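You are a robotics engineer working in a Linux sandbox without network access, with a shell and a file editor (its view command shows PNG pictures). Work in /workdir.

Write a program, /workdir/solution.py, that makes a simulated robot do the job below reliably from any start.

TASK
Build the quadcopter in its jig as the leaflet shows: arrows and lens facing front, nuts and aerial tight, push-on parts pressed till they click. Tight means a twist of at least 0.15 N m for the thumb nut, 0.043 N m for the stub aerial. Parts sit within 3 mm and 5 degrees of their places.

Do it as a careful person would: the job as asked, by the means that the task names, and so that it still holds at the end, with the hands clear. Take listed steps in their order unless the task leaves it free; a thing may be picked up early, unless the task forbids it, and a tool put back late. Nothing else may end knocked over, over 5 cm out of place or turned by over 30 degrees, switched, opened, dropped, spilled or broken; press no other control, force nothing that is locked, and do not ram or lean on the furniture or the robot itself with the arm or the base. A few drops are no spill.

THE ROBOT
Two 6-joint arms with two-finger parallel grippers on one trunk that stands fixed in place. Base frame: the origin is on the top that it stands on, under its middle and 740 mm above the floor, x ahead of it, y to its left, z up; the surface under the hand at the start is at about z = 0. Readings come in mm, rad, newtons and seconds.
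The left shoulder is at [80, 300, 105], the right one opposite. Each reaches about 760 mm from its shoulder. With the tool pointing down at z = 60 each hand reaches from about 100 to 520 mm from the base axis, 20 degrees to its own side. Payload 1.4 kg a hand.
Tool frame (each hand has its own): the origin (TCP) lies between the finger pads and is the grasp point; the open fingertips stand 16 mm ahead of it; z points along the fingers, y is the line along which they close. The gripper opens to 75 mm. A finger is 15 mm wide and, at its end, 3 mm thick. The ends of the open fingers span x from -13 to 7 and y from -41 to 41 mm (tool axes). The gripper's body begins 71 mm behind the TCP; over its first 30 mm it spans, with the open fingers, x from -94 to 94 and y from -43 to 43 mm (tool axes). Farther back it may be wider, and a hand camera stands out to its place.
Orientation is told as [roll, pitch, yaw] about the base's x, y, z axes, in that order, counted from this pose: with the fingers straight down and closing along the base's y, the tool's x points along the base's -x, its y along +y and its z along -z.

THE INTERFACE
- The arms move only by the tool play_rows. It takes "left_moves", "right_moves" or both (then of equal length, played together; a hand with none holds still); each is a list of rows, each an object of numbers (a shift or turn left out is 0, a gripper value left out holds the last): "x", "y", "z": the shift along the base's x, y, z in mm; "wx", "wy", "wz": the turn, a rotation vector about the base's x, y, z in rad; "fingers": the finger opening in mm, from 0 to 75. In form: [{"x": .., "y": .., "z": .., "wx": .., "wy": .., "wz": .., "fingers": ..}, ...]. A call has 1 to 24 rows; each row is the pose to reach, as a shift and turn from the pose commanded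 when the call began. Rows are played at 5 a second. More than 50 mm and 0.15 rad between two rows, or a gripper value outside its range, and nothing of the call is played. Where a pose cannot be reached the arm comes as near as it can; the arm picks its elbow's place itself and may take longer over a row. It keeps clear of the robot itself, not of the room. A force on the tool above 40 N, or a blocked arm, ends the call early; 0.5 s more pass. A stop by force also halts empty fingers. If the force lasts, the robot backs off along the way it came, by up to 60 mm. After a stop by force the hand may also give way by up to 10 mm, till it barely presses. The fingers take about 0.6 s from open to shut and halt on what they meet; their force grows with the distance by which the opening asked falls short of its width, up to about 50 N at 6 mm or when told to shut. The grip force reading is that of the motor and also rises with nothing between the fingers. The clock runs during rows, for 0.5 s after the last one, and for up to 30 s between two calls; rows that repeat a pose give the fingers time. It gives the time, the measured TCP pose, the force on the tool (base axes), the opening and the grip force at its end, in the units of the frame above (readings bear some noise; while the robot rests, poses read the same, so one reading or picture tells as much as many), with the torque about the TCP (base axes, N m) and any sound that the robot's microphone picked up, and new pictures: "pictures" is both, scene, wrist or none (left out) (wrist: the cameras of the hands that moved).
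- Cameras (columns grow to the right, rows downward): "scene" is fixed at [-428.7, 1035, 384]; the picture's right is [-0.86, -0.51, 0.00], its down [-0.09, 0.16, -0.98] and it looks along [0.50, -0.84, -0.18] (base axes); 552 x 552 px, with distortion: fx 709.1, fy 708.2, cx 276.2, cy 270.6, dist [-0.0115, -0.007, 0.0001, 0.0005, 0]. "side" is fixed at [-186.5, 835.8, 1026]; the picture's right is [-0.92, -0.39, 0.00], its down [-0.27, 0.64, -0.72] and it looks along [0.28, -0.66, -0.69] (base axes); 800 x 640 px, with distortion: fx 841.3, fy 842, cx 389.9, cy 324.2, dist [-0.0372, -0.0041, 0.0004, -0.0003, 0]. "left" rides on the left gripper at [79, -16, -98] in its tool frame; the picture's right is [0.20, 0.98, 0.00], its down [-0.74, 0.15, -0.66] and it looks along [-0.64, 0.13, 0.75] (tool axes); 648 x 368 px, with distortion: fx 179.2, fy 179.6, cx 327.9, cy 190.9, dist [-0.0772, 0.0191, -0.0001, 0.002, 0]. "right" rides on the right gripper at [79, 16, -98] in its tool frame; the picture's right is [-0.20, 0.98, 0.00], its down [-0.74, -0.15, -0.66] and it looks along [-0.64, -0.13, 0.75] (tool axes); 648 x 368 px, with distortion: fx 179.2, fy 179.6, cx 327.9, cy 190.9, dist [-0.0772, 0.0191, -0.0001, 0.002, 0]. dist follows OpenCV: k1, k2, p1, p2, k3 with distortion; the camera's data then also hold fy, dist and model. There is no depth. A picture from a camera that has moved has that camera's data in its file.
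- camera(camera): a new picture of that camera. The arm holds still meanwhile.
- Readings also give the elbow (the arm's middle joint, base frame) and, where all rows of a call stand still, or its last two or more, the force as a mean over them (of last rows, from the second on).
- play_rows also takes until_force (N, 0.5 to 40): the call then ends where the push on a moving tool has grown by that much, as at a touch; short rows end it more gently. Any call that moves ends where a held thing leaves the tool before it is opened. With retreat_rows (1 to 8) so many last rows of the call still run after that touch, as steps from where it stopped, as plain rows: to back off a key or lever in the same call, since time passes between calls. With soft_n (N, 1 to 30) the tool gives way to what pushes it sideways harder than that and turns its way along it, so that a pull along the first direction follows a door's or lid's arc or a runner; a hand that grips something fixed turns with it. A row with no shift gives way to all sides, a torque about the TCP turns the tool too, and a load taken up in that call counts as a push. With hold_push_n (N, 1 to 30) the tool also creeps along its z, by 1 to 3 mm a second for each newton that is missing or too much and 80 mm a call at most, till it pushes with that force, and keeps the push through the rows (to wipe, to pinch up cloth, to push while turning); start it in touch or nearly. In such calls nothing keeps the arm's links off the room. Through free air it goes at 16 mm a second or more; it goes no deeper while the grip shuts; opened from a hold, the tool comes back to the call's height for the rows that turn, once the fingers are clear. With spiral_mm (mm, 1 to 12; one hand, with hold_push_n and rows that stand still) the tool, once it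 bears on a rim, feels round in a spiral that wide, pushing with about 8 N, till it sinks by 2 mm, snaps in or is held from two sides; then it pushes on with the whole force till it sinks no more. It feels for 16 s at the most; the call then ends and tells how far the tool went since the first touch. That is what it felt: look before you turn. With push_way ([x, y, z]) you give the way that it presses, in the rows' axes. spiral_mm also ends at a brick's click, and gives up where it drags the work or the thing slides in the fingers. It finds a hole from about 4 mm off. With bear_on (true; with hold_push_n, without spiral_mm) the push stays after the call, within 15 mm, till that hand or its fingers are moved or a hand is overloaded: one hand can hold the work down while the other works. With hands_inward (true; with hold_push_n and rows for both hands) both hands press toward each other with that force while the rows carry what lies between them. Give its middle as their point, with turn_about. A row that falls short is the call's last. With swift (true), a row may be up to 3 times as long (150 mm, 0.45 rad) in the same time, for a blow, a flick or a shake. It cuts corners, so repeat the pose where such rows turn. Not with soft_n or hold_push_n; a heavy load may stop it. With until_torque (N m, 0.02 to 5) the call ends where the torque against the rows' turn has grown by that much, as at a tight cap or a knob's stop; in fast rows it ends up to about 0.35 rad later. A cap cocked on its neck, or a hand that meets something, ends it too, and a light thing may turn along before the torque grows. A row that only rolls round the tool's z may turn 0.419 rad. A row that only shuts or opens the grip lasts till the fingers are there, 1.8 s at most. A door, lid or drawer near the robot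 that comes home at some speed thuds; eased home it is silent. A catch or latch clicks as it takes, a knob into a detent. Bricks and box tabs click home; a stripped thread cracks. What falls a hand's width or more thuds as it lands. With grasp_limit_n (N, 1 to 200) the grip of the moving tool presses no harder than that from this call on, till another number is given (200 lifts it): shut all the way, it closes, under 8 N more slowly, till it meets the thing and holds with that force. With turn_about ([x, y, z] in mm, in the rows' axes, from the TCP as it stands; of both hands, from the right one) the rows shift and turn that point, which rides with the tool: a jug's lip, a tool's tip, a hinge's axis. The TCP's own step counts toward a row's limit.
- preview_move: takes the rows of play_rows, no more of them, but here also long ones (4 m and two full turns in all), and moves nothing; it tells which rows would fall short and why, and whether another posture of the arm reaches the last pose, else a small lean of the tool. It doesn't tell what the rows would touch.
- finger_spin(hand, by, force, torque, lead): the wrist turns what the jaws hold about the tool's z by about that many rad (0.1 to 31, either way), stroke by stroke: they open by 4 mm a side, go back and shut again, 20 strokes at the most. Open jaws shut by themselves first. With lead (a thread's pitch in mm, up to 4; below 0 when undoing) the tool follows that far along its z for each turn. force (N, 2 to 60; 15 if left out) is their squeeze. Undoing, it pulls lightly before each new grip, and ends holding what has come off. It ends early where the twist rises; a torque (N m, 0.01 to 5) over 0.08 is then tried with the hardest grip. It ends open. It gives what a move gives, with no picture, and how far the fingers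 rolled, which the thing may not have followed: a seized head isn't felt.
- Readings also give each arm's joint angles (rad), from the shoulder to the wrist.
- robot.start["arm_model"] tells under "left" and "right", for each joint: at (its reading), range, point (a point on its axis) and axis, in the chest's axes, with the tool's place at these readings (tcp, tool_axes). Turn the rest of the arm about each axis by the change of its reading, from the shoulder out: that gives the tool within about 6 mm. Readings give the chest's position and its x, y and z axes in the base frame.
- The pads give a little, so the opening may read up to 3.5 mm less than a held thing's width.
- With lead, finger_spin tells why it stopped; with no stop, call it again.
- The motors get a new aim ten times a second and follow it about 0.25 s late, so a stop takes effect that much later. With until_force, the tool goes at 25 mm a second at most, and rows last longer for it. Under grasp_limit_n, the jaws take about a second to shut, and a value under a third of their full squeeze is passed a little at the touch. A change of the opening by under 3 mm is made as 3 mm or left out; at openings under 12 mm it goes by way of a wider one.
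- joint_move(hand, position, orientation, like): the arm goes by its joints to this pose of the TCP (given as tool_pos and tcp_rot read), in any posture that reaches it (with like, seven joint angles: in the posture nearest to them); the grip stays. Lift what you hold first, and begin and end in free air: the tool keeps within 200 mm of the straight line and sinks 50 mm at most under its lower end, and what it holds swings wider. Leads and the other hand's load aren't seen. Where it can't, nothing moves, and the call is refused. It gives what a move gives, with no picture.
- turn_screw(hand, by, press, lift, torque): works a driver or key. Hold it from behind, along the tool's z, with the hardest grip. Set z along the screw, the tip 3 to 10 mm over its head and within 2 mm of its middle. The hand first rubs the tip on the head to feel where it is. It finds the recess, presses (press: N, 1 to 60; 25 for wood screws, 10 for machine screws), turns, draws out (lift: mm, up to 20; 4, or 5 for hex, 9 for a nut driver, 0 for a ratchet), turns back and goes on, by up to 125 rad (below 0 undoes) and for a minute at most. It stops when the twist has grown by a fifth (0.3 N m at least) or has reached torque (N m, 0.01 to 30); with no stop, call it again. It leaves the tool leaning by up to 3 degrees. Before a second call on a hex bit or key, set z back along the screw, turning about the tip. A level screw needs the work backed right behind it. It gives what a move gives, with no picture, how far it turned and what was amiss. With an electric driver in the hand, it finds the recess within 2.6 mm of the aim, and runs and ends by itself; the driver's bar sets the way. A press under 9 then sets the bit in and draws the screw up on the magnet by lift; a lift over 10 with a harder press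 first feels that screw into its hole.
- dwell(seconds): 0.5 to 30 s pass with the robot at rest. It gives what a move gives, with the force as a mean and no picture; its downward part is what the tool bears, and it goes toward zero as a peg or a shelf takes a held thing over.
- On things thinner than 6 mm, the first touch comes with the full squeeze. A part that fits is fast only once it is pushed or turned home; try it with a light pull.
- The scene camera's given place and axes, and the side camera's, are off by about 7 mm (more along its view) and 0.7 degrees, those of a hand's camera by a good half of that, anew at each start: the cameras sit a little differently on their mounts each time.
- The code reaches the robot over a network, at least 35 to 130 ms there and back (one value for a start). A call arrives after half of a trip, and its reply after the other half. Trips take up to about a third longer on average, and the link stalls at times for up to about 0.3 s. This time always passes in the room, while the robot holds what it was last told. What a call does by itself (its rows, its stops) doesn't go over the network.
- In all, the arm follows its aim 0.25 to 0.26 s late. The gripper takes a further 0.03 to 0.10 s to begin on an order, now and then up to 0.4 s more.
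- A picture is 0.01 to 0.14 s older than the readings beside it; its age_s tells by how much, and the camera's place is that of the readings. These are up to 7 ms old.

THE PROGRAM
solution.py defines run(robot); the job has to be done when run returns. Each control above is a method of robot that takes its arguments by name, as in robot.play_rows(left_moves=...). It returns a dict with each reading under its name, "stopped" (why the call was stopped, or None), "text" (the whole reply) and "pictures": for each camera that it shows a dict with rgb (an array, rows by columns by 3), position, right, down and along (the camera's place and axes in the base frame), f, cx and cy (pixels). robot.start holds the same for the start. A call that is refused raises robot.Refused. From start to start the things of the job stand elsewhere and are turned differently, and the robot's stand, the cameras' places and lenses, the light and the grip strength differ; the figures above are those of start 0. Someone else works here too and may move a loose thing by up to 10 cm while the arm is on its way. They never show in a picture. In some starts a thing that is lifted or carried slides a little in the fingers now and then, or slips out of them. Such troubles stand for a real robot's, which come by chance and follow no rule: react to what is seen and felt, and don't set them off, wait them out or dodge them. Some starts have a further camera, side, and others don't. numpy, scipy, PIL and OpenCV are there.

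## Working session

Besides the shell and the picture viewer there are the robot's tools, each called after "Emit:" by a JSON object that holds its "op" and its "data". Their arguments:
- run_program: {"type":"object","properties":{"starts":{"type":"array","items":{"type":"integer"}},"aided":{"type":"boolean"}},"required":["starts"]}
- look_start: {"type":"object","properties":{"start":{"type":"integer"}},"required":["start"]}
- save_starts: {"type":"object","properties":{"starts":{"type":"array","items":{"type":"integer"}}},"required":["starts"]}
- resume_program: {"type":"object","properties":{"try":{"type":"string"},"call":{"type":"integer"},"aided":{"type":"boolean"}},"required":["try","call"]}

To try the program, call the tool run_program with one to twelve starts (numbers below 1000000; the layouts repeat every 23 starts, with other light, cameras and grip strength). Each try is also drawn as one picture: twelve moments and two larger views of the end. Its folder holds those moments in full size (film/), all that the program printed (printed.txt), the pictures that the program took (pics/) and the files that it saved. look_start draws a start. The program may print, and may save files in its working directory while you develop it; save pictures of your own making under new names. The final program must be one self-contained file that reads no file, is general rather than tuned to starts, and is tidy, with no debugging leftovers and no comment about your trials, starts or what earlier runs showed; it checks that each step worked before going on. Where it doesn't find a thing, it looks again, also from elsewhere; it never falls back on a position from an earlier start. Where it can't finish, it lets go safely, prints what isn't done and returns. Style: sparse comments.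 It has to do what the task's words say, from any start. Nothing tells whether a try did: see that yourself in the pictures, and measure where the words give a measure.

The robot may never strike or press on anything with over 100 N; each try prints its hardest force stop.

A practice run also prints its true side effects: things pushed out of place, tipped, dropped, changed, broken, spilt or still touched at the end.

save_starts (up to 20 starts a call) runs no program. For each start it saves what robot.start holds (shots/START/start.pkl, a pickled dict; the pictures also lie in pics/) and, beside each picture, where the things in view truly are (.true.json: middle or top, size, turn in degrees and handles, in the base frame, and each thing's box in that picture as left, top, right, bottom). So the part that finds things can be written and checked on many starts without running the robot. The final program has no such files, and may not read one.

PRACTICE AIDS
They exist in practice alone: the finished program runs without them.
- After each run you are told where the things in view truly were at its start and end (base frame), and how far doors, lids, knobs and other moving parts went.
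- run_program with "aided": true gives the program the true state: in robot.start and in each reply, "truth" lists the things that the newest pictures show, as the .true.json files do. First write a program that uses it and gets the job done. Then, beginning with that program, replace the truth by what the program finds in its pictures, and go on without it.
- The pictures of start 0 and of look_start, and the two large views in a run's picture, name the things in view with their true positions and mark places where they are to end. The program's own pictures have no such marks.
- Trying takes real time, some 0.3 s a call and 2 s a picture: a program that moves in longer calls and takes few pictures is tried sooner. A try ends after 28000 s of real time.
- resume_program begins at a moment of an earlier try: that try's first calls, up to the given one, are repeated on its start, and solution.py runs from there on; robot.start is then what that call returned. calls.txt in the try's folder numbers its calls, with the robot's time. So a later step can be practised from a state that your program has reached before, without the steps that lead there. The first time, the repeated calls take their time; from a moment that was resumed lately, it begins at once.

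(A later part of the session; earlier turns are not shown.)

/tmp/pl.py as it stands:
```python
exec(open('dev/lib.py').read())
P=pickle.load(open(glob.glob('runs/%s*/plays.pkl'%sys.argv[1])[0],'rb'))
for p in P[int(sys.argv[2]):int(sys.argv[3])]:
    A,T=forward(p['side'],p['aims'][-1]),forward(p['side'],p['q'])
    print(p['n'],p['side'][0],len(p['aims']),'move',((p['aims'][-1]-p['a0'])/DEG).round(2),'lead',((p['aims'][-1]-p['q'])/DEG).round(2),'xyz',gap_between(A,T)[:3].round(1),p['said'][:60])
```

```bash
cd /workdir && cat src/l_fit.py src/m_job.py src/z_run.py; cat dev/common.py dev/full.py
```

```text
# ---------------------------------------------------------------- fitting parts

Thread = collections.namedtuple('Thread', 'length pitch twist')
THREADS = {NUT: Thread(5.0, 0.8, 0.22), AERIAL: Thread(2.1, 0.7, 0.08)}
PROPS = (TEAL_PROP, ORANGE_PROP)
PUSHED = (CONTROLLER, DOME, NOSE, PUCK, *PROPS)
PLAY_IN_JIG = spread_of((0.7, 0.7, 0.05), (0.05, 0.05, 1.2))
PLAY_ON_STUDS = spread_of((1.8, 1.8, 0.1), (0.1, 0.1, 2))
TRIALS = [(0, 0), (0, 0), (0, 0), (1.5, 0), (-1.5, 0), (0, 1.5), (0, -1.5)]
STIRS = [(4, 2.5), (6, 3)]


class Fitter(Handler):
    """Brings held parts to their seats.

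    fast lists the parts that can no longer shift on the base plate; host is the one of them that is to carry the next.
    """

    def __init__(self, cell):
        super().__init__(cell)
        self.fast, self.host, self.frame = [], None, PLATE

    def aim_at(self, host, but=None):
        own = inv(self.cell.jig.T)
        solids = [s.moved(own @ part.T) for part in self.fast if part not in (host, but) for s in part.model.solids]
        self.host, self.frame = host, Model(PLATE.solids + solids, 1.5)

    def jig_scene(self, but=None):
        jig = self.cell.jig
        rest = [part for part in self.cell.standing(but)[1:] if part not in self.fast]
        return ([Body(self.host.model, self.host.T, PLAY_ON_STUDS)] if self.host else []) + [
            Body(self.frame, jig.T, PLAY_IN_JIG), Body(STAND, jig.T), *backdrop(rest, jig.T[:3, 3], 200)]

    def sight(self, hand):
        """The correction to the hand's own reckoning, from a look at the jig, and how far its load has slid."""
        view, scene = self.cell.look(hand), self.jig_scene()
        view.spread, expected = spread_of(1.5, 0.3), scene[0].T
        view.riders += [(hand.load.model, hand.grip)] if hand.load else []
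        fit([view], scene, (4, 2.5, 1.5))
        note('jig', view, scene[0], gap_between(view.T, hand.camera()), gap_between(scene[0].T, expected))
        view.spread, view.riders = None, view.riders[:1]
        bias = expected @ inv(scene[0].T) @ view.T @ inv(hand.camera())
        return bias, self.check_grip(hand, view, scene) if hand.load else 0

    def height(self, hand, goal, bias):
        return self.held_at(hand, bias)[2, 3] - goal[2, 3]

    def stir(self, hand, aim, bias, reach, press):
        """Slides the held part round on what it has come to rest on, bearing down lightly, so that it drops in."""
        centre = self.tool_for(hand, shifted(aim, (self.height(hand, aim, bias) - press) * UP), bias)
        way = [reach * share * rz(k * PI / 4 + reach)[0] for k, share in enumerate(np.linspace(0.4, 1, 20))]
        hand.play(hand.readings(np.array([shifted(centre, shift) for shift in way])))
        note(' stirred', gap_between(self.held_at(hand, bias), aim), hand)

    def lower(self, hand, aim, bias, low, high):
        """Lowers the held part towards low, and tells whether it has got under high."""
        for stirring in (None, *STIRS):
            if stirring:
                self.stir(hand, aim, bias, *stirring)
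            hand.line(self.tool_for(hand, shifted(aim, low * UP), bias), 2)
            note('lowered', gap_between(self.held_at(hand, bias), aim), hand, said(hand))
            if self.height(hand, aim, bias) < high:
                return True
        return False

    def entries(self, hand, goal, fussy):
        """Sets the held part onto what guides it, time after time; yields whenever it seems to have gone on."""
        kind = hand.load.kind
        entry, rest = ENTRY[kind], THREADS[kind].length if kind in THREADS else 1.2 * (kind in PUSHED)
        stages = [(entry - 5.5, entry - 2.5)] * (entry - rest > 6) + [(rest - 3, min(rest + 2.2, (rest + entry) / 2 - 0.2))]
        self.cell.travel(hand, hand.readings(self.tool_for(hand, shifted(goal, (entry + 9) * UP))))
        bias, slid = self.sight(hand)
        for trial in TRIALS:
            if slid > 2.5 and fussy:
                raise Fault(f'the {kind.name} has slid in the fingers')
            aim = shifted(goal, np.r_[trial, 0])
            above = shifted(aim, (entry + 2.5) * UP)
            hand.line(self.tool_for(hand, above, bias))
            hand.settle(self.tool_for(hand, above, bias), 1.2, 1)
            bias, slid = self.sight(hand)
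            hand.settle(self.tool_for(hand, above, bias), 0.5, 4)
            note('lined up', gap_between(self.held_at(hand, bias), goal))
            if all(self.lower(hand, aim, bias, *stage) for stage in stages):
                yield bias
            hand.line(shifted(hand.tool(), (entry + 2.5 - self.height(hand, goal, bias)) * UP), 4)

    def push(self, hand, forces):
        """Pushes straight down, ever harder, till it clicks or the fingers slide."""
        start, sunk = hand.tool(), 0
        for force in forces:
            if self.clicked(hand) or sunk > 3.5 + 0.15 * force:
                break
            sunk = start[2, 3] - hand.bear_down(shifted(start, -sunk * UP), force)
            note(' push', force, 'sunk %.1f' % sunk, gap_between(hand.tool(), start), hand, said(hand))
        hand.bear_down(shifted(start, -min(sunk, 1.5) * UP), 0.5)
        return self.clicked(hand)

    def clicked(self, hand):
        return any('snap' in sound or 'click' in sound for sound in hand.sounds)

    def press_from_above(self, hand, part):
        """Presses with the fingertips on a part that stands in its place."""
        hand.sounds = []
        gap = 7 * (part.kind in PROPS)
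        top = part.model.corners[:, 2].max() - 0.3 * gap
        tools = np.array([pose((top + 6 * abs(np.sin(tilt))) * UP, rz(turn) @ ry(tilt) @ DOWN) @ pose(-FINGER_END * UP)
                          for tilt in np.arange(-3, 4) * 0.15 for turn in np.arange(24) * PI / 12])
        cost = Planner(self.cell, part, part.T).costs(hand, part.T[None], tools, gap, 60, 14)[:, 0]
        tool = part.T @ tools[(cost + np.nan_to_num(abs(hand.readings(part.T @ tools) - hand.q)).max(1)).argmin()]
        self.cell.travel(hand, hand.readings(shifted(tool, 14 * UP)))
        hand.fingers(gap)
        tool = inv(self.sight(hand)[0]) @ tool
        hand.line(shifted(tool, 4 * UP))
        hand.settle(shifted(tool, 4 * UP))
        hand.line(shifted(tool, -2 * UP), 2)
        done = self.push(hand, (9, 16, 21, 25, 29, 33))
        hand.rise(HOVER)
        return done

    def screw(self, hand, kind, seat, seated, length):
        """Runs a part down so much of its thread, stroke by stroke, till the twist has risen twice at the same spot.

        seat and seated are the poses of the part and the tool at the thread's end, as the hand reckons them.
        """
        cell, thread, width, centre = self.cell, THREADS[kind], HOLDS[kind][0].width, seat[:3, 3]
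        wide = width + 13

        def postures(angles, heights):
            return hand.readings(np.array([pose(centre + z * UP, rz(-a)) @ pose(-centre) @ seated
                                           for a, z in np.broadcast(angles, heights)]))

        def arc(a, b, step):
            shares = np.linspace(0, 1, int(abs(b - a) / step) + 2)[1:-1]
            return a + (b - a) * np.r_[shares, (shares[-1:] + 3) / 4, 1]

        angles = np.arange(-4.2, 4.21, 0.1)
        q = postures(angles, 0)
        free = hand.slack(q) > 0.035
        free[free] = cell.heights.room(hand.side, hand.frames(q[free]), wide, -1) > -0.2
        first, last = angles[~free & (angles < -0.25)].max(initial=-4.2) + 0.1, angles[~free & (angles > 0.25)].min(initial=4.2) - 0.1
        home, whole = 2 * PI / thread.pitch * np.array([length, thread.length])
        angle, turned, rises, tight = 0, 0, 0, False
        while not tight and turned < 2 * whole and hand.gap > width - 6:
            near = rises or turned + last - angle > home - 2
            way = arc(angle, last, 0.09 if near else 0.24)
            heights = np.maximum(length - (turned + way - angle) * thread.pitch / 2 / PI, 0) - 2 * (turned < 5)
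            rose = hand.play(postures(way, heights), swift=not near, until_torque=thread.twist * (1 if near else 1.5))
            reached = wrap(heading(seated) - heading(hand.tool()) - (angle + last) / 2) + (angle + last) / 2
            rises = (rises + 1 if reached - angle < 0.6 else 1) if rose else 0
            note(' stroke', 'turned %.2f' % (turned + reached - angle), hand, hand.reply[hand.side + '_torque'], said(hand)[:70])
            if rose and reached < last - 0.1:
                way = arc(reached, min(reached + 0.3, last), 0.06)
                hand.play(postures(way, heights[0]))
                reached = way[-1]
                note(' stroke', 'on', hand, hand.reply[hand.side + '_torque'], said(hand)[:70])
            turned += reached - angle
            tight = rises > (1 if turned >= 0.9 * home else 5)
            if not tight:
                angle = max(first, reached - 1.3) if rose else first
                back = postures(np.r_[[reached] * 2, arc(reached, angle, 0.24), [angle] * 4], max(heights[-1], 0))
                hand.play(back, {0: wide, len(back) - 3: 0}, swift=True)
        hand.fingers(wide)
        hand.rise(HOVER)
        return tight

    def screw_again(self, hand, part):
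        """Takes hold of a threaded part that stands on its stud, and turns it on."""
        hold, plan = HOLDS[part.kind][0], Planner(self.cell, part, part.T)
        grasp = grasps(part.kind, 0, hold)
        cost = plan.onward(hand, hold, grasp, 0)
        g, k = np.unravel_index(cost.argmin(), cost.shape)
        self.cell.travel(hand, hand.readings(shifted(plan.places[k] @ grasp[g], HOVER * UP)))
        hand.fingers(opening(hold, True))
        seat = inv(self.sight(hand)[0]) @ plan.places[k]
        self.descend(hand, seat @ grasp[g])
        hand.fingers(0)
        return self.screw(hand, part.kind, seat, seat @ grasp[g], 0)

    def fit_part(self, leg, fussy):
        """Fits the held part, and tells whether it has been felt or heard to go home."""
        hand, goal, part = leg.hand, leg.target, leg.hand.load
        hand.sounds = []
        for bias in self.entries(hand, goal, fussy):
            if part.kind in THREADS:
                seated = self.tool_for(hand, goal, bias)
                self.leave(hand, goal, 0, 'fitted')
                return self.screw(hand, part.kind, inv(bias) @ goal, seated, THREADS[part.kind].length)
            home = part.kind not in PUSHED or self.push(hand, (8, 13, 17, 20, 23))
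            if home or self.height(hand, goal, bias) < 2.4:
                self.let_go(hand, opening(leg.hold, False), goal, 0, 'fitted')
                return home
        raise Fault(f'the {part.kind.name} does not go into its place')

    def drive_home(self, hand, part):
        """Tries once more to get a part that stands in its place clicked in or tight."""
        try:
            return (self.screw_again if part.kind in THREADS else self.press_from_above)(hand, part)
        except Fault as fault:
            print(f'Trying again: {fault}.')
            hand.failed.append(hand.q)
            self.back_off(hand)
            return False

    def seen_in_place(self, view, part):
        seen, scene = Part(part.kind, part.T), self.jig_scene(part)
        seen.spread, view.spread = spread_of((1.5, 1.5, 1.5), (1, 1, 2)), spread_of(1.5, 0.3)
        fit([view], [*scene, seen], (4, 2.5, 1.5))
        judge(view, seen, scene)
        note('fitted', view, seen, gap_between(seen.T, scene[0].T @ inv(self.host.T if self.host else self.cell.jig.T) @ part.T))
        return seen.shown > 0.3 and seen.support + max(seen.match, 0) > 0.3

    def stays_in_place(self, hand, part):
        """Looks whether a part sits where it was left. It counts as lost only once it has been found elsewhere."""
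        cell, views = self.cell, []
        for slant in (None, 0.2, 0.65):
            view = cell.look(hand) if slant is None else cell.look_at(hand, part.middle(), 190, slant)
            if view and self.seen_in_place(view, part):
                return True
            views += filter(None, [view])
        cell.find_again([part], views)
        if cell.missing(part.kind):
            cell.parts.append(part)
            cell.remap()
        return part in cell.parts

    def measure(self, parts, hand):
        """Finds how the fitted parts truly sit on the base plate."""
        cell = self.cell
        views = [cell.look_at(hand, cell.jig.T[:3, 3] + DECK * UP, 190, slant) for slant in (0.1, 0.65)]
        views, scene = [view for view in views if view], [Body(self.frame, cell.jig.T, PLAY_IN_JIG), Body(STAND, cell.jig.T)]
        seen = [Body(part.model, part.T, PLAY_ON_STUDS) for part in parts]
        for view in views:
            view.spread = spread_of(1.5, 0.3)
        fit(views, scene + seen, (5, 3, 2, 1.5))
        for part, body in zip(parts, seen):
            T = cell.jig.T @ inv(scene[0].T) @ body.T
            note('measured', part.kind.name, body, gap_between(T, part.T @ (inv(ARM_LEAD) if part.kind is ARM else np.eye(4))))
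            part.T = T
        cell.remap()


# ---------------------------------------------------------------- the job

class Job(Fitter):
    def __init__(self, cell):
        super().__init__(cell)
        self.done, self.doubts = [], []

    def goal(self, step):
        if step.host is None or step.host >= len(self.done):
            return self.cell.jig.T @ step.seat
        return self.done[step.host].T @ inv(STEPS[step.host].seat) @ step.seat

    def loose(self, kind):
        return [part for part in self.cell.parts if part.kind is kind and part.state == 'loose']

    def choose(self, step):
        """The loose part that is easiest to bring to the step's seat, and its first leg."""
        if not self.loose(step.kind):
            self.cell.search([step.kind])
        plans = [Planner(self.cell, part, self.goal(step)) for part in self.loose(step.kind)]
        for plan in sorted(plans, key=lambda plan: getattr(plan.best_leg(), 'cost', np.inf)):
            leg = plan.first_leg()
            if leg:
                return plan.part, leg
        raise GiveUp(f'no {step.kind.name} is {"within reach" if plans else "to be found"}')

    def recover(self, leg, goal):
        """Gets the hand clear and empty after a fault."""
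        for _ in range(3):
            try:
                self.back_off(leg.hand)
                if leg.hand.load:
                    self.put_down(leg._replace(last=True), goal)
                return
            except Fault as fault:
                print(f'While recovering: {fault}.')
        if leg.hand.load:
            raise GiveUp(f'the {leg.hand.load.kind.name} could not be put down')

    def do_step(self, step):
        faults, moves, goal = 0, 0, self.goal(step)
        self.aim_at(None if step.host is None else self.done[step.host])
        for _ in range(14):
            (part, leg), home = self.choose(step), step.kind not in (*PUSHED, *THREADS)
            note('==', step.kind.name, part.middle()[:2].round(), leg.hand.side, 'last' if leg.last else 'via', 'cost %.1f pen %.1f' % (leg.cost, leg.hold.penalty), 'tilt %.0f/%.0f' % tuple(np.arccos(min(1, -(T @ leg.grasp)[2, 2])) / DEG for T in (leg.source, leg.target)), 't', max(h.reply['time_s'] for h in self.cell.hands))
            try:
                self.take(part, leg, fussy=moves < 2)
                if leg.last:
                    home = self.fit_part(leg, fussy=faults < 2)
                else:
                    self.put_down(leg, goal)
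            except Fault as fault:
                print(f'Trying again: {fault}.')
                if isinstance(fault, Moved):
                    moves += 1
                else:
                    faults += 1
                    leg.hand.failed.append(leg.hand.readings((leg.source if part.state == 'loose' else leg.target) @ leg.grasp))
                self.recover(leg, goal)
            if part.state == 'fitted' and self.stays_in_place(leg.hand, part):
                if not (home or any(self.drive_home(leg.hand, part) for _ in range(3))):
                    self.doubts.append(f'a {step.kind.name} {"has not come tight" if step.kind in THREADS else "has not clicked"}')
                return part
        raise GiveUp(f'the {step.kind.name} could not be fitted')

    def clear_round_jig(self):
        """Moves away the parts that the growing quadcopter would put out of reach."""
        cell = self.cell
        for part in [part for part in cell.parts if abs(part.middle() - cell.jig.T[:3, 3]).max() < 190]:
            number = max(k for k, step in enumerate(STEPS) if step.kind is part.kind)
            goal, to_come = self.goal(STEPS[number]), [Body(step.kind.model, self.goal(step)) for step in STEPS[:number]]
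            later = Planner(cell, part, goal, to_come).first_leg()
            if number > 4 and (later is None or later.cost > 22):
                plan = Planner(cell, part, goal)
                plan.add_stations()
                plan.to_go[:plan.ends] = np.inf
                leg = plan.best_leg() or plan.best_leg(rough=True)
                note('clearing', part.kind.name, part.middle().round(), later and later.cost, leg and leg.cost)
                if leg:
                    try:
                        self.take(part, leg)
                        self.put_down(leg, goal)
                    except Fault:
                        self.recover(leg, goal)

    def build(self):
        if not self.done:
            self.clear_round_jig()
        for step in STEPS[len(self.done):]:
            part = self.do_step(step)
            self.done.append(part)
            for hand in self.cell.hands:
                hand.failed = []
            if len(self.done) == BOLTED:
                self.measure(self.done[:5], self.cell.hand_out())
                self.fast += self.done
            elif len(self.done) > BOLTED:
                self.fast.append(part)
            checkpoint(self)  # DEV

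    def look_over(self):
        """Notes the parts that no picture of the finished quadcopter shows in their places."""
        cell, unseen = self.cell, [part for part in self.done if part.kind is not CONTROLLER]
        for hand, slant in itertools.product((cell.hand_out(), cell.other(cell.hand_out())), (0.1, 0.6)):
            view = unseen and cell.look_at(hand, cell.jig.T[:3, 3] + DECK * UP, 210, slant)
            for part in list(unseen) if view else ():
                self.aim_at(None, part)
                if self.seen_in_place(view, part):
                    unseen.remove(part)
        self.doubts += [f'a {part.kind.name} cannot be seen in its place' for part in unseen]

    def finish(self):
        """Leaves the hands empty and clear of the work."""
        for hand in self.cell.hands:
            with contextlib.suppress(Fault, GiveUp):
                if hand.load:
                    kind = hand.load.kind
                    self.recover(Leg(0, hand, hand.hold, None, None, None, 0, True), self.goal(next(s for s in STEPS if s.kind is kind)))
        for hand, _ in itertools.product(self.cell.hands, range(3)):
            with contextlib.suppress(Fault):
                if abs(hand.q - PARKED).max() > 0.15:
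                    self.back_off(hand)
                    self.cell.park(hand)


def run(robot):
    job = Job(Cell(robot))
    try:
        job.cell.take_stock()
        job.build()
        job.look_over()
    except (Fault, GiveUp) as trouble:
        print(f'Stopping: {trouble}.')
    finally:
        job.finish()
    to_do = [f'a {step.kind.name} is not fitted' for step in STEPS[len(job.done):]]
    print('Not done: ' + '; '.join(job.doubts + to_do) + '.' if job.doubts or to_do else 'The quadcopter is built.')


import pickle,time,os,sys,traceback
np.set_printoptions(precision=2,suppress=True,linewidth=170)
def slim(v,raw=False):
    v=copy.copy(v); v.raw=np.uint8(v.raw if raw else np.clip(v.image+0.5,0,255)); v.riders=[]
    for k in ('image','tones','bare','free'): v.__dict__.pop(k,None)
    return v.__dict__
import types,io
SOL=types.ModuleType('sol'); sys.modules['sol']=SOL
for _n,_v in list(globals().items()):
    if isinstance(_v,type) and _v.__module__==__name__ or _n in ('Hold','Leg','Step','Thread'): _v.__module__='sol'; setattr(SOL,_n,_v)
SHARED={k.name:k for k in KINDS+[JIG]}; SHARED.update({'m '+k.name:k.model for k in KINDS+[JIG]}); SHARED.update(plate=PLATE,stand=STAND); NAME={id(k.model):k.name for k in KINDS+[JIG]}; NAME.update({id(PLATE):'plate',id(STAND):'stand'})
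class Counted:
    def __init__(s,robot,n=0): s.robot,s.n,s.start,s.Refused=robot,n,robot.start,robot.Refused
    def __getattr__(s,name):
        def call(**k):
            r=getattr(s.robot,name)(**k); s.n+=1; s.last=r; return r
        return call
def save_state(c,robot,tag):
    class P(pickle.Pickler):
        def persistent_id(s,o):
            if o is robot: return 'robot'
            if isinstance(o,Heights) or o is c.ground or any(o is h.reply for h in c.hands): return 'none'
            if isinstance(o,(Kind,Model)):
                for n,v in SHARED.items():
                    if v is o: return n
    with open('ck_%d_%s.pkl'%(robot.n,tag),'wb') as f: P(f).dump(c)
def load_state(path,robot):
    class U(pickle.Unpickler):
        def persistent_load(s,n): return robot if n=='robot' else None if n=='none' else SHARED[n]
    c=U(open(path,'rb')).load(); c.lay_ground()
    for h in c.hands: h.__dict__.setdefault('failed',[]); h.__dict__.setdefault('sounds',[])
    if robot:
        for h in c.hands: h.read(robot.start)
    return c
def resume(robot,folder,n):
    import glob
    robot=Counted(robot,n); return load_state(glob.glob('/workdir/runs/%s/ck_%d_*.pkl'%(folder,n))[0],robot),robot
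NOTES=[]
def note(tag,*a):
    out=[tag]
    for x in a:
        if isinstance(x,View):
            NOTES.append((tag,slim(x),[(NAME.get(id(b.model),'plate'),b.T) for b in a if isinstance(b,Body)])); out.append('#%d'%(len(NOTES)-1))
        elif isinstance(x,Body): out.append('sup %.2f ext %d'%(x.support,x.extent)+(' match %.2f shown %.2f'%(x.match,x.shown) if hasattr(x,'match') else ''))
        elif isinstance(x,Hand): out.append('gap %.1f F %s'%(x.gap,x.force.round(1)))
        elif isinstance(x,np.ndarray) and x.shape==(6,) and abs(x[3:]).max()<0.2 and (x<0).any(): out.append(str(np.r_[x[:3],x[3:]/DEG].round(1)))
        else: out.append(str(x))
    print(*out)
def dump_notes(): pickle.dump(NOTES,open('notes.pkl','wb'))
def best_leg(c,kind,goal):
    plans=[Planner(c,p,goal) for p in c.parts if p.kind is kind and p.state=='loose']
    for P in sorted(plans,key=lambda P:getattr(P.best_leg(),'cost',99)):
        leg=P.first_leg()
        if leg: break
    return leg,P.part
def said(h):
    t=h.reply['text'].split('\n'); return ' | '.join(l for l in t if not l.startswith(('left_','right_','chest','time_s','left joints','right joints')))
def brief(*tags):
    import re
    sys.stdout.flush()

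def quiet(): sys.stdout=open('log.txt','w',1)
PLAYS=[]
_play=Hand.play
def _logged(self,aims,fingers=None,look=False,**how):
    a0,q0=self.aim,self.q; r=_play(self,aims,fingers,look,**how); R=self.reply
    PLAYS.append(dict(side=self.side,a0=a0,q0=q0,aims=np.array(aims),q=self.q,how=how,stopped=r,force=self.force,torque=np.array(R[self.side+'_torque']),t=R['time_s'],n=getattr(self.robot,'n',0),said=said(self),fingers=fingers,gap=self.gap))
    return r
Hand.play=_logged
def dump_notes(): pickle.dump(NOTES,open('notes.pkl','wb')); pickle.dump(PLAYS,open('plays.pkl','wb'))

def tr(h,name,near):
    L=[t for t in h.reply.get('truth',[]) if name in t['name']]
    L.sort(key=lambda t:norm(np.array(t['centre'][:2])-near[:2]))
    return [L[0][k] for k in ('centre','yaw','tilt','foot_top_z')] if L else None
def jac(side,q):
    fr=links(side,q); T=fr[-1]@FLANGE; ax=joint_axes(fr)
    return np.c_[np.cross(ax,T[:3,3]-fr[:,:3,3])/1000,ax]

def checkpoint(job):
    c=job.cell; c.dev=(job.done,job.fast); save_state(c,c.hands[0].robot,'s%d'%len(job.done)); dump_notes(); print('## step',len(job.done),'call',c.hands[0].robot.n,'cpu %.0f'%time.process_time())
def job_of(c):
    job=Job(c)
    if isinstance(getattr(c,'dev',None),tuple) and len(c.dev)==2:
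        job.done=c.dev[0]
        if c.dev[1]: job.fast=c.dev[1]
    return job
CURRENT=[None,None]
TRUE_NAME={'battery':'small battery'}
_note=note
def note(tag,*a):
    hs=[x for x in a if isinstance(x,Hand)]
    if hs and CURRENT[0] and tag.strip() in ('lowered','stroke','push') and 'truth' in hs[0].reply:
        a=a+('TRUE',tr(hs[0],CURRENT[0],CURRENT[1]))
    _note(tag,*a)
_fit_part=Fitter.fit_part
def _fp(self,leg,fussy):
    CURRENT[:]=leg.hand.load.kind.name,leg.target[:3,3]; print('goal',leg.target[:3,3].round(1)); return _fit_part(self,leg,fussy)
Fitter.fit_part=_fp
def true_all(job):
    c=job.cell; out={}
    for h in c.hands:
        for t in h.reply.get('truth',[]):
            if norm(np.array(t['centre'][:2])-c.jig.T[:2,3])<135: out[t['name'],tuple(np.round(np.array(t['centre'][:2])/15))]=t
    return [(t['name'],t['centre'],t['yaw'],t['tilt']) for t in out.values()]
_do_step=Job.do_step
def _ds(self,step):
    try: return _do_step(self,step)
    except GiveUp as e:
        print('!!!! GIVEUP',e)
        if any(h.load for h in self.cell.hands) or len(self.done)<5: raise
        p=[p for p in self.cell.parts if p.kind is step.kind and p.state=='fitted' and p not in self.done]
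        return p[0] if p else Part(step.kind,self.goal(step))
Job.do_step=_ds
def run(robot):
    quiet(); robot=Counted(robot); c=Cell(robot); job=Job(c)
    try:
        c.take_stock(); print('missing',[k.name for k in KINDS if c.missing(k)]); checkpoint(job)
        job.build()
        v=c.look_at(c.hands[0],c.jig.T[:3,3]+30*UP,230); note('final',v,c.jig)
        v=c.look_at(c.hands[1],c.jig.T[:3,3]+30*UP,230); note('final',v,c.jig); print(true_all(job))
        for h in c.hands: c.park(h)
        print('ALL DONE')
    except Exception: traceback.print_exc(file=sys.stdout)
    dump_notes()
```

```bash
cd /workdir && ls runs | tail -30 | tr '\n' ' '; echo; ls runs/034_start24 | tr '\n' ' '; ls runs/034_start24/pics | head -12 | tr '\n' ' '; head -30 runs/034_start24/calls.txt; cat dev/lib.py dev/n.py dev/pl.py /tmp/p.py; grep -n "image\|\.raw" dev/tools.py; df -h /workdir; du -sh runs
```

```text
022_start16 022_start17 022_start18 022_start19 022_start20 022_start21 022_start22 023_start0 024_start0 025_start0 026_start0 027_start0 028_start0 029_start0 030_start0 031_start0 032_start0 033_start0 034_start24 034_start27 034_start28 034_start29 034_start30 034_start31 034_start32 034_start33 034_start34 034_start35 034_start36 034_start37 
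calls.txt ck_1039_s13.pkl ck_1092_s14.pkl ck_109_s2.pkl ck_1137_s15.pkl ck_1189_s16.pkl ck_1247_s17.pkl ck_1289_s18.pkl ck_132_s3.pkl ck_1342_s19.pkl ck_193_s4.pkl ck_232_s5.pkl ck_293_s6.pkl ck_344_s7.pkl ck_400_s8.pkl ck_461_s9.pkl ck_534_s10.pkl ck_60_s0.pkl ck_625_s11.pkl ck_689_s12.pkl ck_85_s1.pkl film film.png log.txt notes.pkl pics plays.pkl printed.txt solution.py views.pkl 000_left.json 000_left.png 000_right.json 000_right.png 000_scene.json 000_scene.png 000_side.json 000_side.png 005_left.json 005_left.png 009_left.json 009_left.png 1 3.0 s play_rows
2 5.2 s play_rows
3 9.1 s play_rows
4 9.9 s play_rows
5 17.2 s play_rows
6 20.6 s play_rows
7 21.3 s play_rows
8 27.3 s play_rows
9 30.9 s play_rows
10 31.6 s play_rows
11 37.5 s play_rows
12 38.9 s play_rows
13 39.6 s play_rows
14 42.7 s play_rows
15 43.5 s play_rows
16 48.5 s play_rows
17 49.3 s play_rows
18 55.0 s play_rows
19 56.6 s play_rows
20 57.5 s play_rows
21 64.1 s play_rows
22 66.0 s play_rows
23 67.0 s play_rows
24 71.4 s play_rows
25 73.0 s play_rows
26 108.4 s play_rows
27 112.6 s play_rows
28 113.6 s play_rows
29 116.2 s play_rows
30 117.7 s play_rows
import glob as _g
for f in sorted(_g.glob('/workdir/src/[a-y]_*.py'))+['/workdir/dev/tools.py','/workdir/dev/plot.py']: exec(compile(open(f).read(),f,'exec'))
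def toolT(e,h): return pose(e[h+'_tool_pos'],Rotation.from_euler('xyz',e[h+'_tcp_rot']).as_matrix()@DOWN)
class NoRobot:
    start=pickle.load(open('/workdir/shots/0/start.pkl','rb'))
def load_cell(path):
    D=pickle.load(open(path,'rb')); c=Cell(NoRobot()); c.cal.errors=D['errors']; c.jig=Body(JIG.model,D['jig']); c.lay_ground()
    for d in D['views']:
        v=object.__new__(View); v.__dict__=dict({'gap':75},**d); v.raw=np.float32(v.raw); c.place_view(v); c.tone(c.hands[SIDES.index(v.side)],v); c.views.append(v)
    return c,D
def truth(s):
    th={}
    for f in glob.glob(f'/workdir/shots/{s%23}/pics/*.true.json'):
        for x in json.load(open(f))['things']: th[(x['name'],tuple(x['centre']))]=x
    return list(th.values())
def load_measured(path):
    c,D=load_cell(path); c.measure_table()
    for v in c.views: c.tone(c.hands[SIDES.index(v.side)],v)
    return c,D
def load_layout(s):
    D=pickle.load(open(f'/workdir/dev/layout{s}.pkl','rb')); c=Cell(NoRobot()); c.cal.errors=D['errors']; c.jig=Body(JIG.model,D['jig'])
    c.table,c.table_turn,c.leaflet=D['table']; c.measured=c.surveyed=True
    K={k.name:k for k in KINDS}; c.parts=[Part(K[n],T,r) for n,r,T in D['parts']]
    for h in c.hands: h.q=h.aim=PARKED
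    c.lay_ground(); return c
exec(compile(open('/workdir/dev/common.py').read(),'common','exec'))
def load_ck(folder,n): return load_state(glob.glob('/workdir/runs/%s/ck_%d_*.pkl'%(folder,n))[0],None)
def load_notes(folder):
    out=[]
    for tag,d,b in pickle.load(open('/workdir/runs/%s/notes.pkl'%folder,'rb')):
        v=object.__new__(View); v.__dict__=d; v.image=v.raw=np.float32(v.raw); out.append((tag,v,b))
    return out
exec(open('dev/lib.py').read())
ims=[]; lab=[]; S=int(os.environ.get('S',2)); cache={}
def get(a):
    f,k=a.split(':')
    if f not in cache: cache[f]=load_notes(os.path.basename(sorted(glob.glob('runs/%s*'%f))[0]))
    return cache[f][int(k)]
for a in sys.argv[1:]:
    tag,v,bs=get(a); v.spread=None
    bodies=[Body(getattr(SHARED[n],'model',SHARED[n]),T) for n,T in bs]; v.riders=[(gripper_model(round(v.gap)),inv(MOUNT[v.side]))]
    e=fit([v],bodies,(1.5,))[0] if bodies else None
    crop=tuple(map(int,os.environ['CROP'].split(','))) if 'CROP' in os.environ else None
    if crop is None:
        uv=v.project(apply(bodies[0].T,bodies[0].model.corners)); m=(uv.min(0)+uv.max(0))/2; r=int(os.environ.get('R',70)); m=np.clip(m,r,v.size-r).astype(int); crop=(m[0]-r,m[1]-r,m[0]+r,m[1]+r)
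    if os.environ.get('BOTH') or os.environ.get('RAW'): ims.append(draw(v,None,S,crop)); lab.append(a+' '+tag)
    if not os.environ.get('RAW'): ims.append(draw(v,e,S,crop)); lab.append('%s %s %.2f'%(a,tag,bodies[0].support if bodies else 0))
montage(ims,int(os.environ.get('COLS',3)),labels=lab)
exec(open('dev/lib.py').read())
P=pickle.load(open('runs/%s/plays.pkl'%sys.argv[1],'rb'))
a,b=map(float,sys.argv[2:4])
for p in P:
    if a<=p['t']<=b:
        T=forward(p['side'],p['q']); d=gap_between(T,forward(p['side'],p['aims'][-1]))
        print(p['n'],p['t'],p['side'][0],'rows',len(p['aims']),'q',p['q'].round(2),'dq',((p['q']-p['aims'][-1])/DEG).round(1),'at',T[:3,3].round(),'d',d[:3].round(1),'F',p['force'],p['gap'],p['how'] or '',p['said'][:110])
exec(open('dev/lib.py').read())
import time
def cell_for(s):
    if s<8: c=load_layout(s)
    else:
        f=glob.glob('runs/02[12]_start%d/ck_*_stock.pkl'%s)[0]; c=load_state(f,None)
        for h in c.hands: h.q=h.aim=PARKED
    return c
if __name__=='__main__':
  for s in map(int,sys.argv[1:]):
    c=cell_for(s); out=[]; t0=time.time()
    for k,(kind,T,host) in enumerate(STEPS):
        goal=c.jig.T@T; legs=[]
        for it in range(5):
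            if not any(p.kind is kind and p.state=='loose' for p in c.parts): leg=None; p=None; break
            leg,p=best_leg(c,kind,goal)
            if leg is None: break
            legs.append('%s%d/%d'%(leg.hand.side[0]+('~%.1f~'%leg.hold.penalty if leg.hold.penalty else ''),*[round(np.arccos(min(1,-(X@leg.grasp)[2,2]))/DEG) for X in (leg.source,leg.target)]))
            p.T,p.rest=leg.target,leg.rest
            if leg.last: break
            c.remap()
        if leg is None: out.append('**%s NONE %s**'%(kind.name,None if p is None else (p.middle()[:2].round(),p.rest)))
        else: out.append('>'.join(legs))
        if p is not None: p.T,p.state=goal,'fitted'
        c.remap()
    print(s,'%.0fs'%(time.time()-t0),' '.join(out),flush=True)
10:    im=(255*np.clip(view.image[y0:y1,x0:x1]/255,0,1)**gamma).astype(np.uint8)
29:    im=cv2.remap(c.image,uv[...,0],uv[...,1],cv2.INTER_CUBIC)
Filesystem      Size  Used Avail Use% Mounted on
/dev/vda        252G  5.3G   76G   7% /
3.7G	runs
```

```bash
cd /workdir && (time python /tmp/p.py 0 1 2 3 4 5 6 7 8 9 10 > /tmp/p_a.txt 2>&1 &  python /tmp/p.py 11 12 13 14 15 16 17 18 19 20 21 22 > /tmp/p_b.txt 2>&1; wait) 2>&1 | tail -3; cat /tmp/p_a.txt /tmp/p_b.txt
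```

```text
real	4m28.516s
user	4m23.485s
sys	0m0.877s
0 37s l0/0>r9/9 r0/0 r18/18 l~0.2~0/0>r0/0 r0/0 l18/18 l0/0>r0/0 l0/0>r0/0 l9/9 r18/18 r0/0 l0/0>r9/9 r9/9 r0/0>l40/40>r0/0 l0/0>r44/48>r0/0 r18/18 r0/0 r0/0 r0/0
1 23s l0/0 l9/9 l0/0 l0/0>l0/0 l9/9 l0/0 l9/9 l0/0 l0/0 r0/0>l0/0 r27/27>l0/0 l36/36>l9/9 l~0.4~24/24>l9/9 r40/40>l0/0 l9/9 r0/0>l0/0 r9/9>l18/18 r27/27 r27/27>l0/0
2 17s l0/0 l9/9 l0/0 l0/0 l0/0 l0/0 l9/9 l0/0 l0/0 l0/0 r18/18 l9/9 l0/0>l9/9 r0/0>l42/38>l0/0 l9/9 r0/0>l0/0 l18/18 r0/0 **teal propeller NONE (array([ 661., -195.]), 0)**
3 26s l0/0 l9/9 l18/18 r~1.4~12/12>l0/0 r0/0 l0/0 l9/9 l0/0 l0/0 **flight controller NONE (array([ 142., -352.]), 0)** r9/9 l9/9 l0/0>l9/9 r0/0>l40/40>l0/0 l~0.4~18/18>r46/46>r0/0 l18/18 r0/0 r0/0 r~0.4~0/0>l0/0
4 23s l0/0 r0/0 l0/0 l9/9>l0/0 r9/9 l9/9 l18/18 l9/9 l0/0 l9/9 r9/9 l18/18 **nose camera NONE None** r0/0>l40/40>l0/0 l18/18 r0/0>l0/0 r0/0 r0/0 r36/36>l0/0
5 36s r9/9 r0/0 l~0.2~0/0>r0/0 l9/9 r0/0 l18/18 l0/0>r0/0 l18/18 l0/0>r0/0 r0/0 r0/0 l0/0>r9/9 l9/9 r0/0>l40/40>r0/0 r46/46>r0/0 r18/18 r0/0 r0/0 r0/0
6 21s l0/0 l9/9 l27/27 l27/27 r9/9 l9/9 l18/18 l9/9 l0/0 r9/9 r18/18 l18/18 l9/9 r40/40>l0/0 l0/0>r46/46>r9/9 r0/0>l0/0 r18/18 r0/0 r18/18
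7 21s l0/0 l9/9 l9/9 l9/9>l0/0 r9/9 l9/9 l18/18 l9/9 l~2.1~23/23>l0/0 r9/9 r9/9 l9/9 l27/27>r9/9 l40/40>l0/0 l14/14>r46/46>r9/9 r18/18>l0/0 r9/9 r9/9>r0/0 r9/9
8 19s l0/0 r0/0 l9/9 l9/9 r0/0 l9/9 l0/0>r9/9 l9/9 l0/0 r0/0 r18/18 l18/18 l18/18 r0/0>l40/40>l0/0 l46/46>r0/0 r27/27 r0/0 r18/18 **teal propeller NONE (array([ 489., -119.]), 0)**
9 16s l0/0 l9/9 l9/9 l~0.2~42/42>l0/0 l0/0 l9/9 l9/9 l0/0 l0/0 r18/18 r36/36>l9/9 l9/9 l9/9 r0/0>l40/40>l0/0 l9/9 r0/0>l0/0 l27/27 r0/0 l9/9
10 25s r27/27 r18/18 l0/0>r0/0 l9/9 r0/0 l18/18 l0/0>r0/0 l0/0>r0/0 l9/9 r0/0 r0/0 l0/0>r9/9 l9/9 r40/40>r0/0 l0/0>r0/0 r18/18 r0/0 r~2.4~14/14>r0/0 r9/9
11 38s r9/9 r18/18 l27/27>r0/0 l18/18 r0/0 l18/18 l0/0>r0/0 l0/0>r0/0 l9/9 r~2.1~42/42>r0/0 r0/0 l0/0>r9/9 l27/27 r0/0>l40/40>r0/0 l~4.4~15/15>l46/46>r0/0 r18/18 r0/0 r~0.4~12/12>r0/0 r18/18
12 18s l0/0 l9/9 l9/9 l18/18>l0/0 l9/9 l9/9 l18/18 l9/9 l0/0 r9/9 r0/0>l9/9 l9/9 l~2.4~30/30>l9/9 r0/0>l40/40>l0/0 l18/18 r0/0>l0/0 r0/0 r0/0 l0/0
13 25s r9/9 r18/18 l0/0>r0/0 l~0.4~18/18>r0/0 l18/18 l18/18 l0/0>r0/0 l9/9>r0/0 l9/9>r0/0 r9/9>r0/0 r0/0 l0/0>r9/9 l9/9 r32/48>r0/0 l0/0>r0/0 r18/18 r0/0 r0/0 r0/0
14 21s l0/0 l9/9 l~0.2~0/0>l0/0 l~0.2~12/12>l0/0 r18/18>l9/9 l9/9 l18/18 l9/9 l0/0 r9/9 r9/9 l18/18 l9/9 r0/0>l40/40>l0/0 l18/18 r0/0>l0/0 r9/9 r9/9 r9/9
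15 22s l0/0 l~0.2~0/0>r0/0 l~0.2~0/0>l0/0 l~0.2~6/6>l0/0 r9/9 l9/9 l18/18 l9/9 l0/0 r9/9 r9/9 l9/9 l27/27 l~0.4~6/6>l40/40>l0/0 l18/18 r0/0>l0/0 r9/9 r0/0 l0/0
16 17s l0/0 l9/9 l0/0 l18/18 r18/18 l0/0 l9/9 l0/0 l9/9 r18/18 r18/18 l9/9 l9/9 r34/46>l0/0 l46/46>l9/9 l9/9 r0/0>l18/18 r0/0 r~0.4~0/0>l0/0
17 22s r9/9 r0/0 l0/0>r0/0 l9/9>r0/0 r0/0 l18/18 l0/0>r0/0 l0/0>r0/0 l9/9 r27/27>r0/0 r0/0 r9/9 l9/9 r40/40>r0/0 l0/0>r0/0 r18/18 r0/0 r9/9 r18/18
18 37s r9/9 r18/18 r27/27 l9/9 r~1.1~36/36>r0/0 l18/18 l0/0>r0/0 l0/0>r0/0 l9/9 r0/0 r0/0 l0/0>r9/9 l9/9>r9/9 r14/14>r42/38>r0/0 l0/0>r46/46>r0/0 r18/18 r0/0 r27/27>r0/0 r0/0
19 13s l0/0 l9/9 l0/0 l~0.2~12/12>l0/0 l0/0 l0/0 l9/9 l0/0 l0/0 r~1.1~42/42>l0/0 l0/0 l9/9 l18/18 r38/42>l0/0 l9/9 r27/27 r9/9 r0/0 r27/27
20 25s l~0.2~0/0>r9/9 r0/0 r18/18 l0/0>r0/0 l0/0>r0/0 l18/18 r0/0 l18/18 l9/9 r9/9 r0/0 l~1.1~30/30>r9/9 l9/9 r38/42>r0/0 l0/0>r0/0 r18/18 r0/0 r~0.4~24/24>r0/0 r0/0
21 16s l0/0 l9/9 l0/0 l9/9>l0/0 r9/9 l9/9 l18/18 l9/9 l0/0 l9/9 r18/18 l18/18 l9/9 r34/46>l0/0 l18/18 r18/18>l0/0 r9/9 r0/0 r9/9>l0/0
22 30s r9/9 r18/18 l18/18>r0/0 l~0.2~0/0>r0/0 **power board NONE None** l18/18 l0/0>r0/0 l0/0>r0/0 l18/18 r0/0 r0/0 r27/27 l9/9 r0/0>l40/40>r0/0 l0/0>r0/0 r18/18 r0/0 r0/0 r0/0
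```

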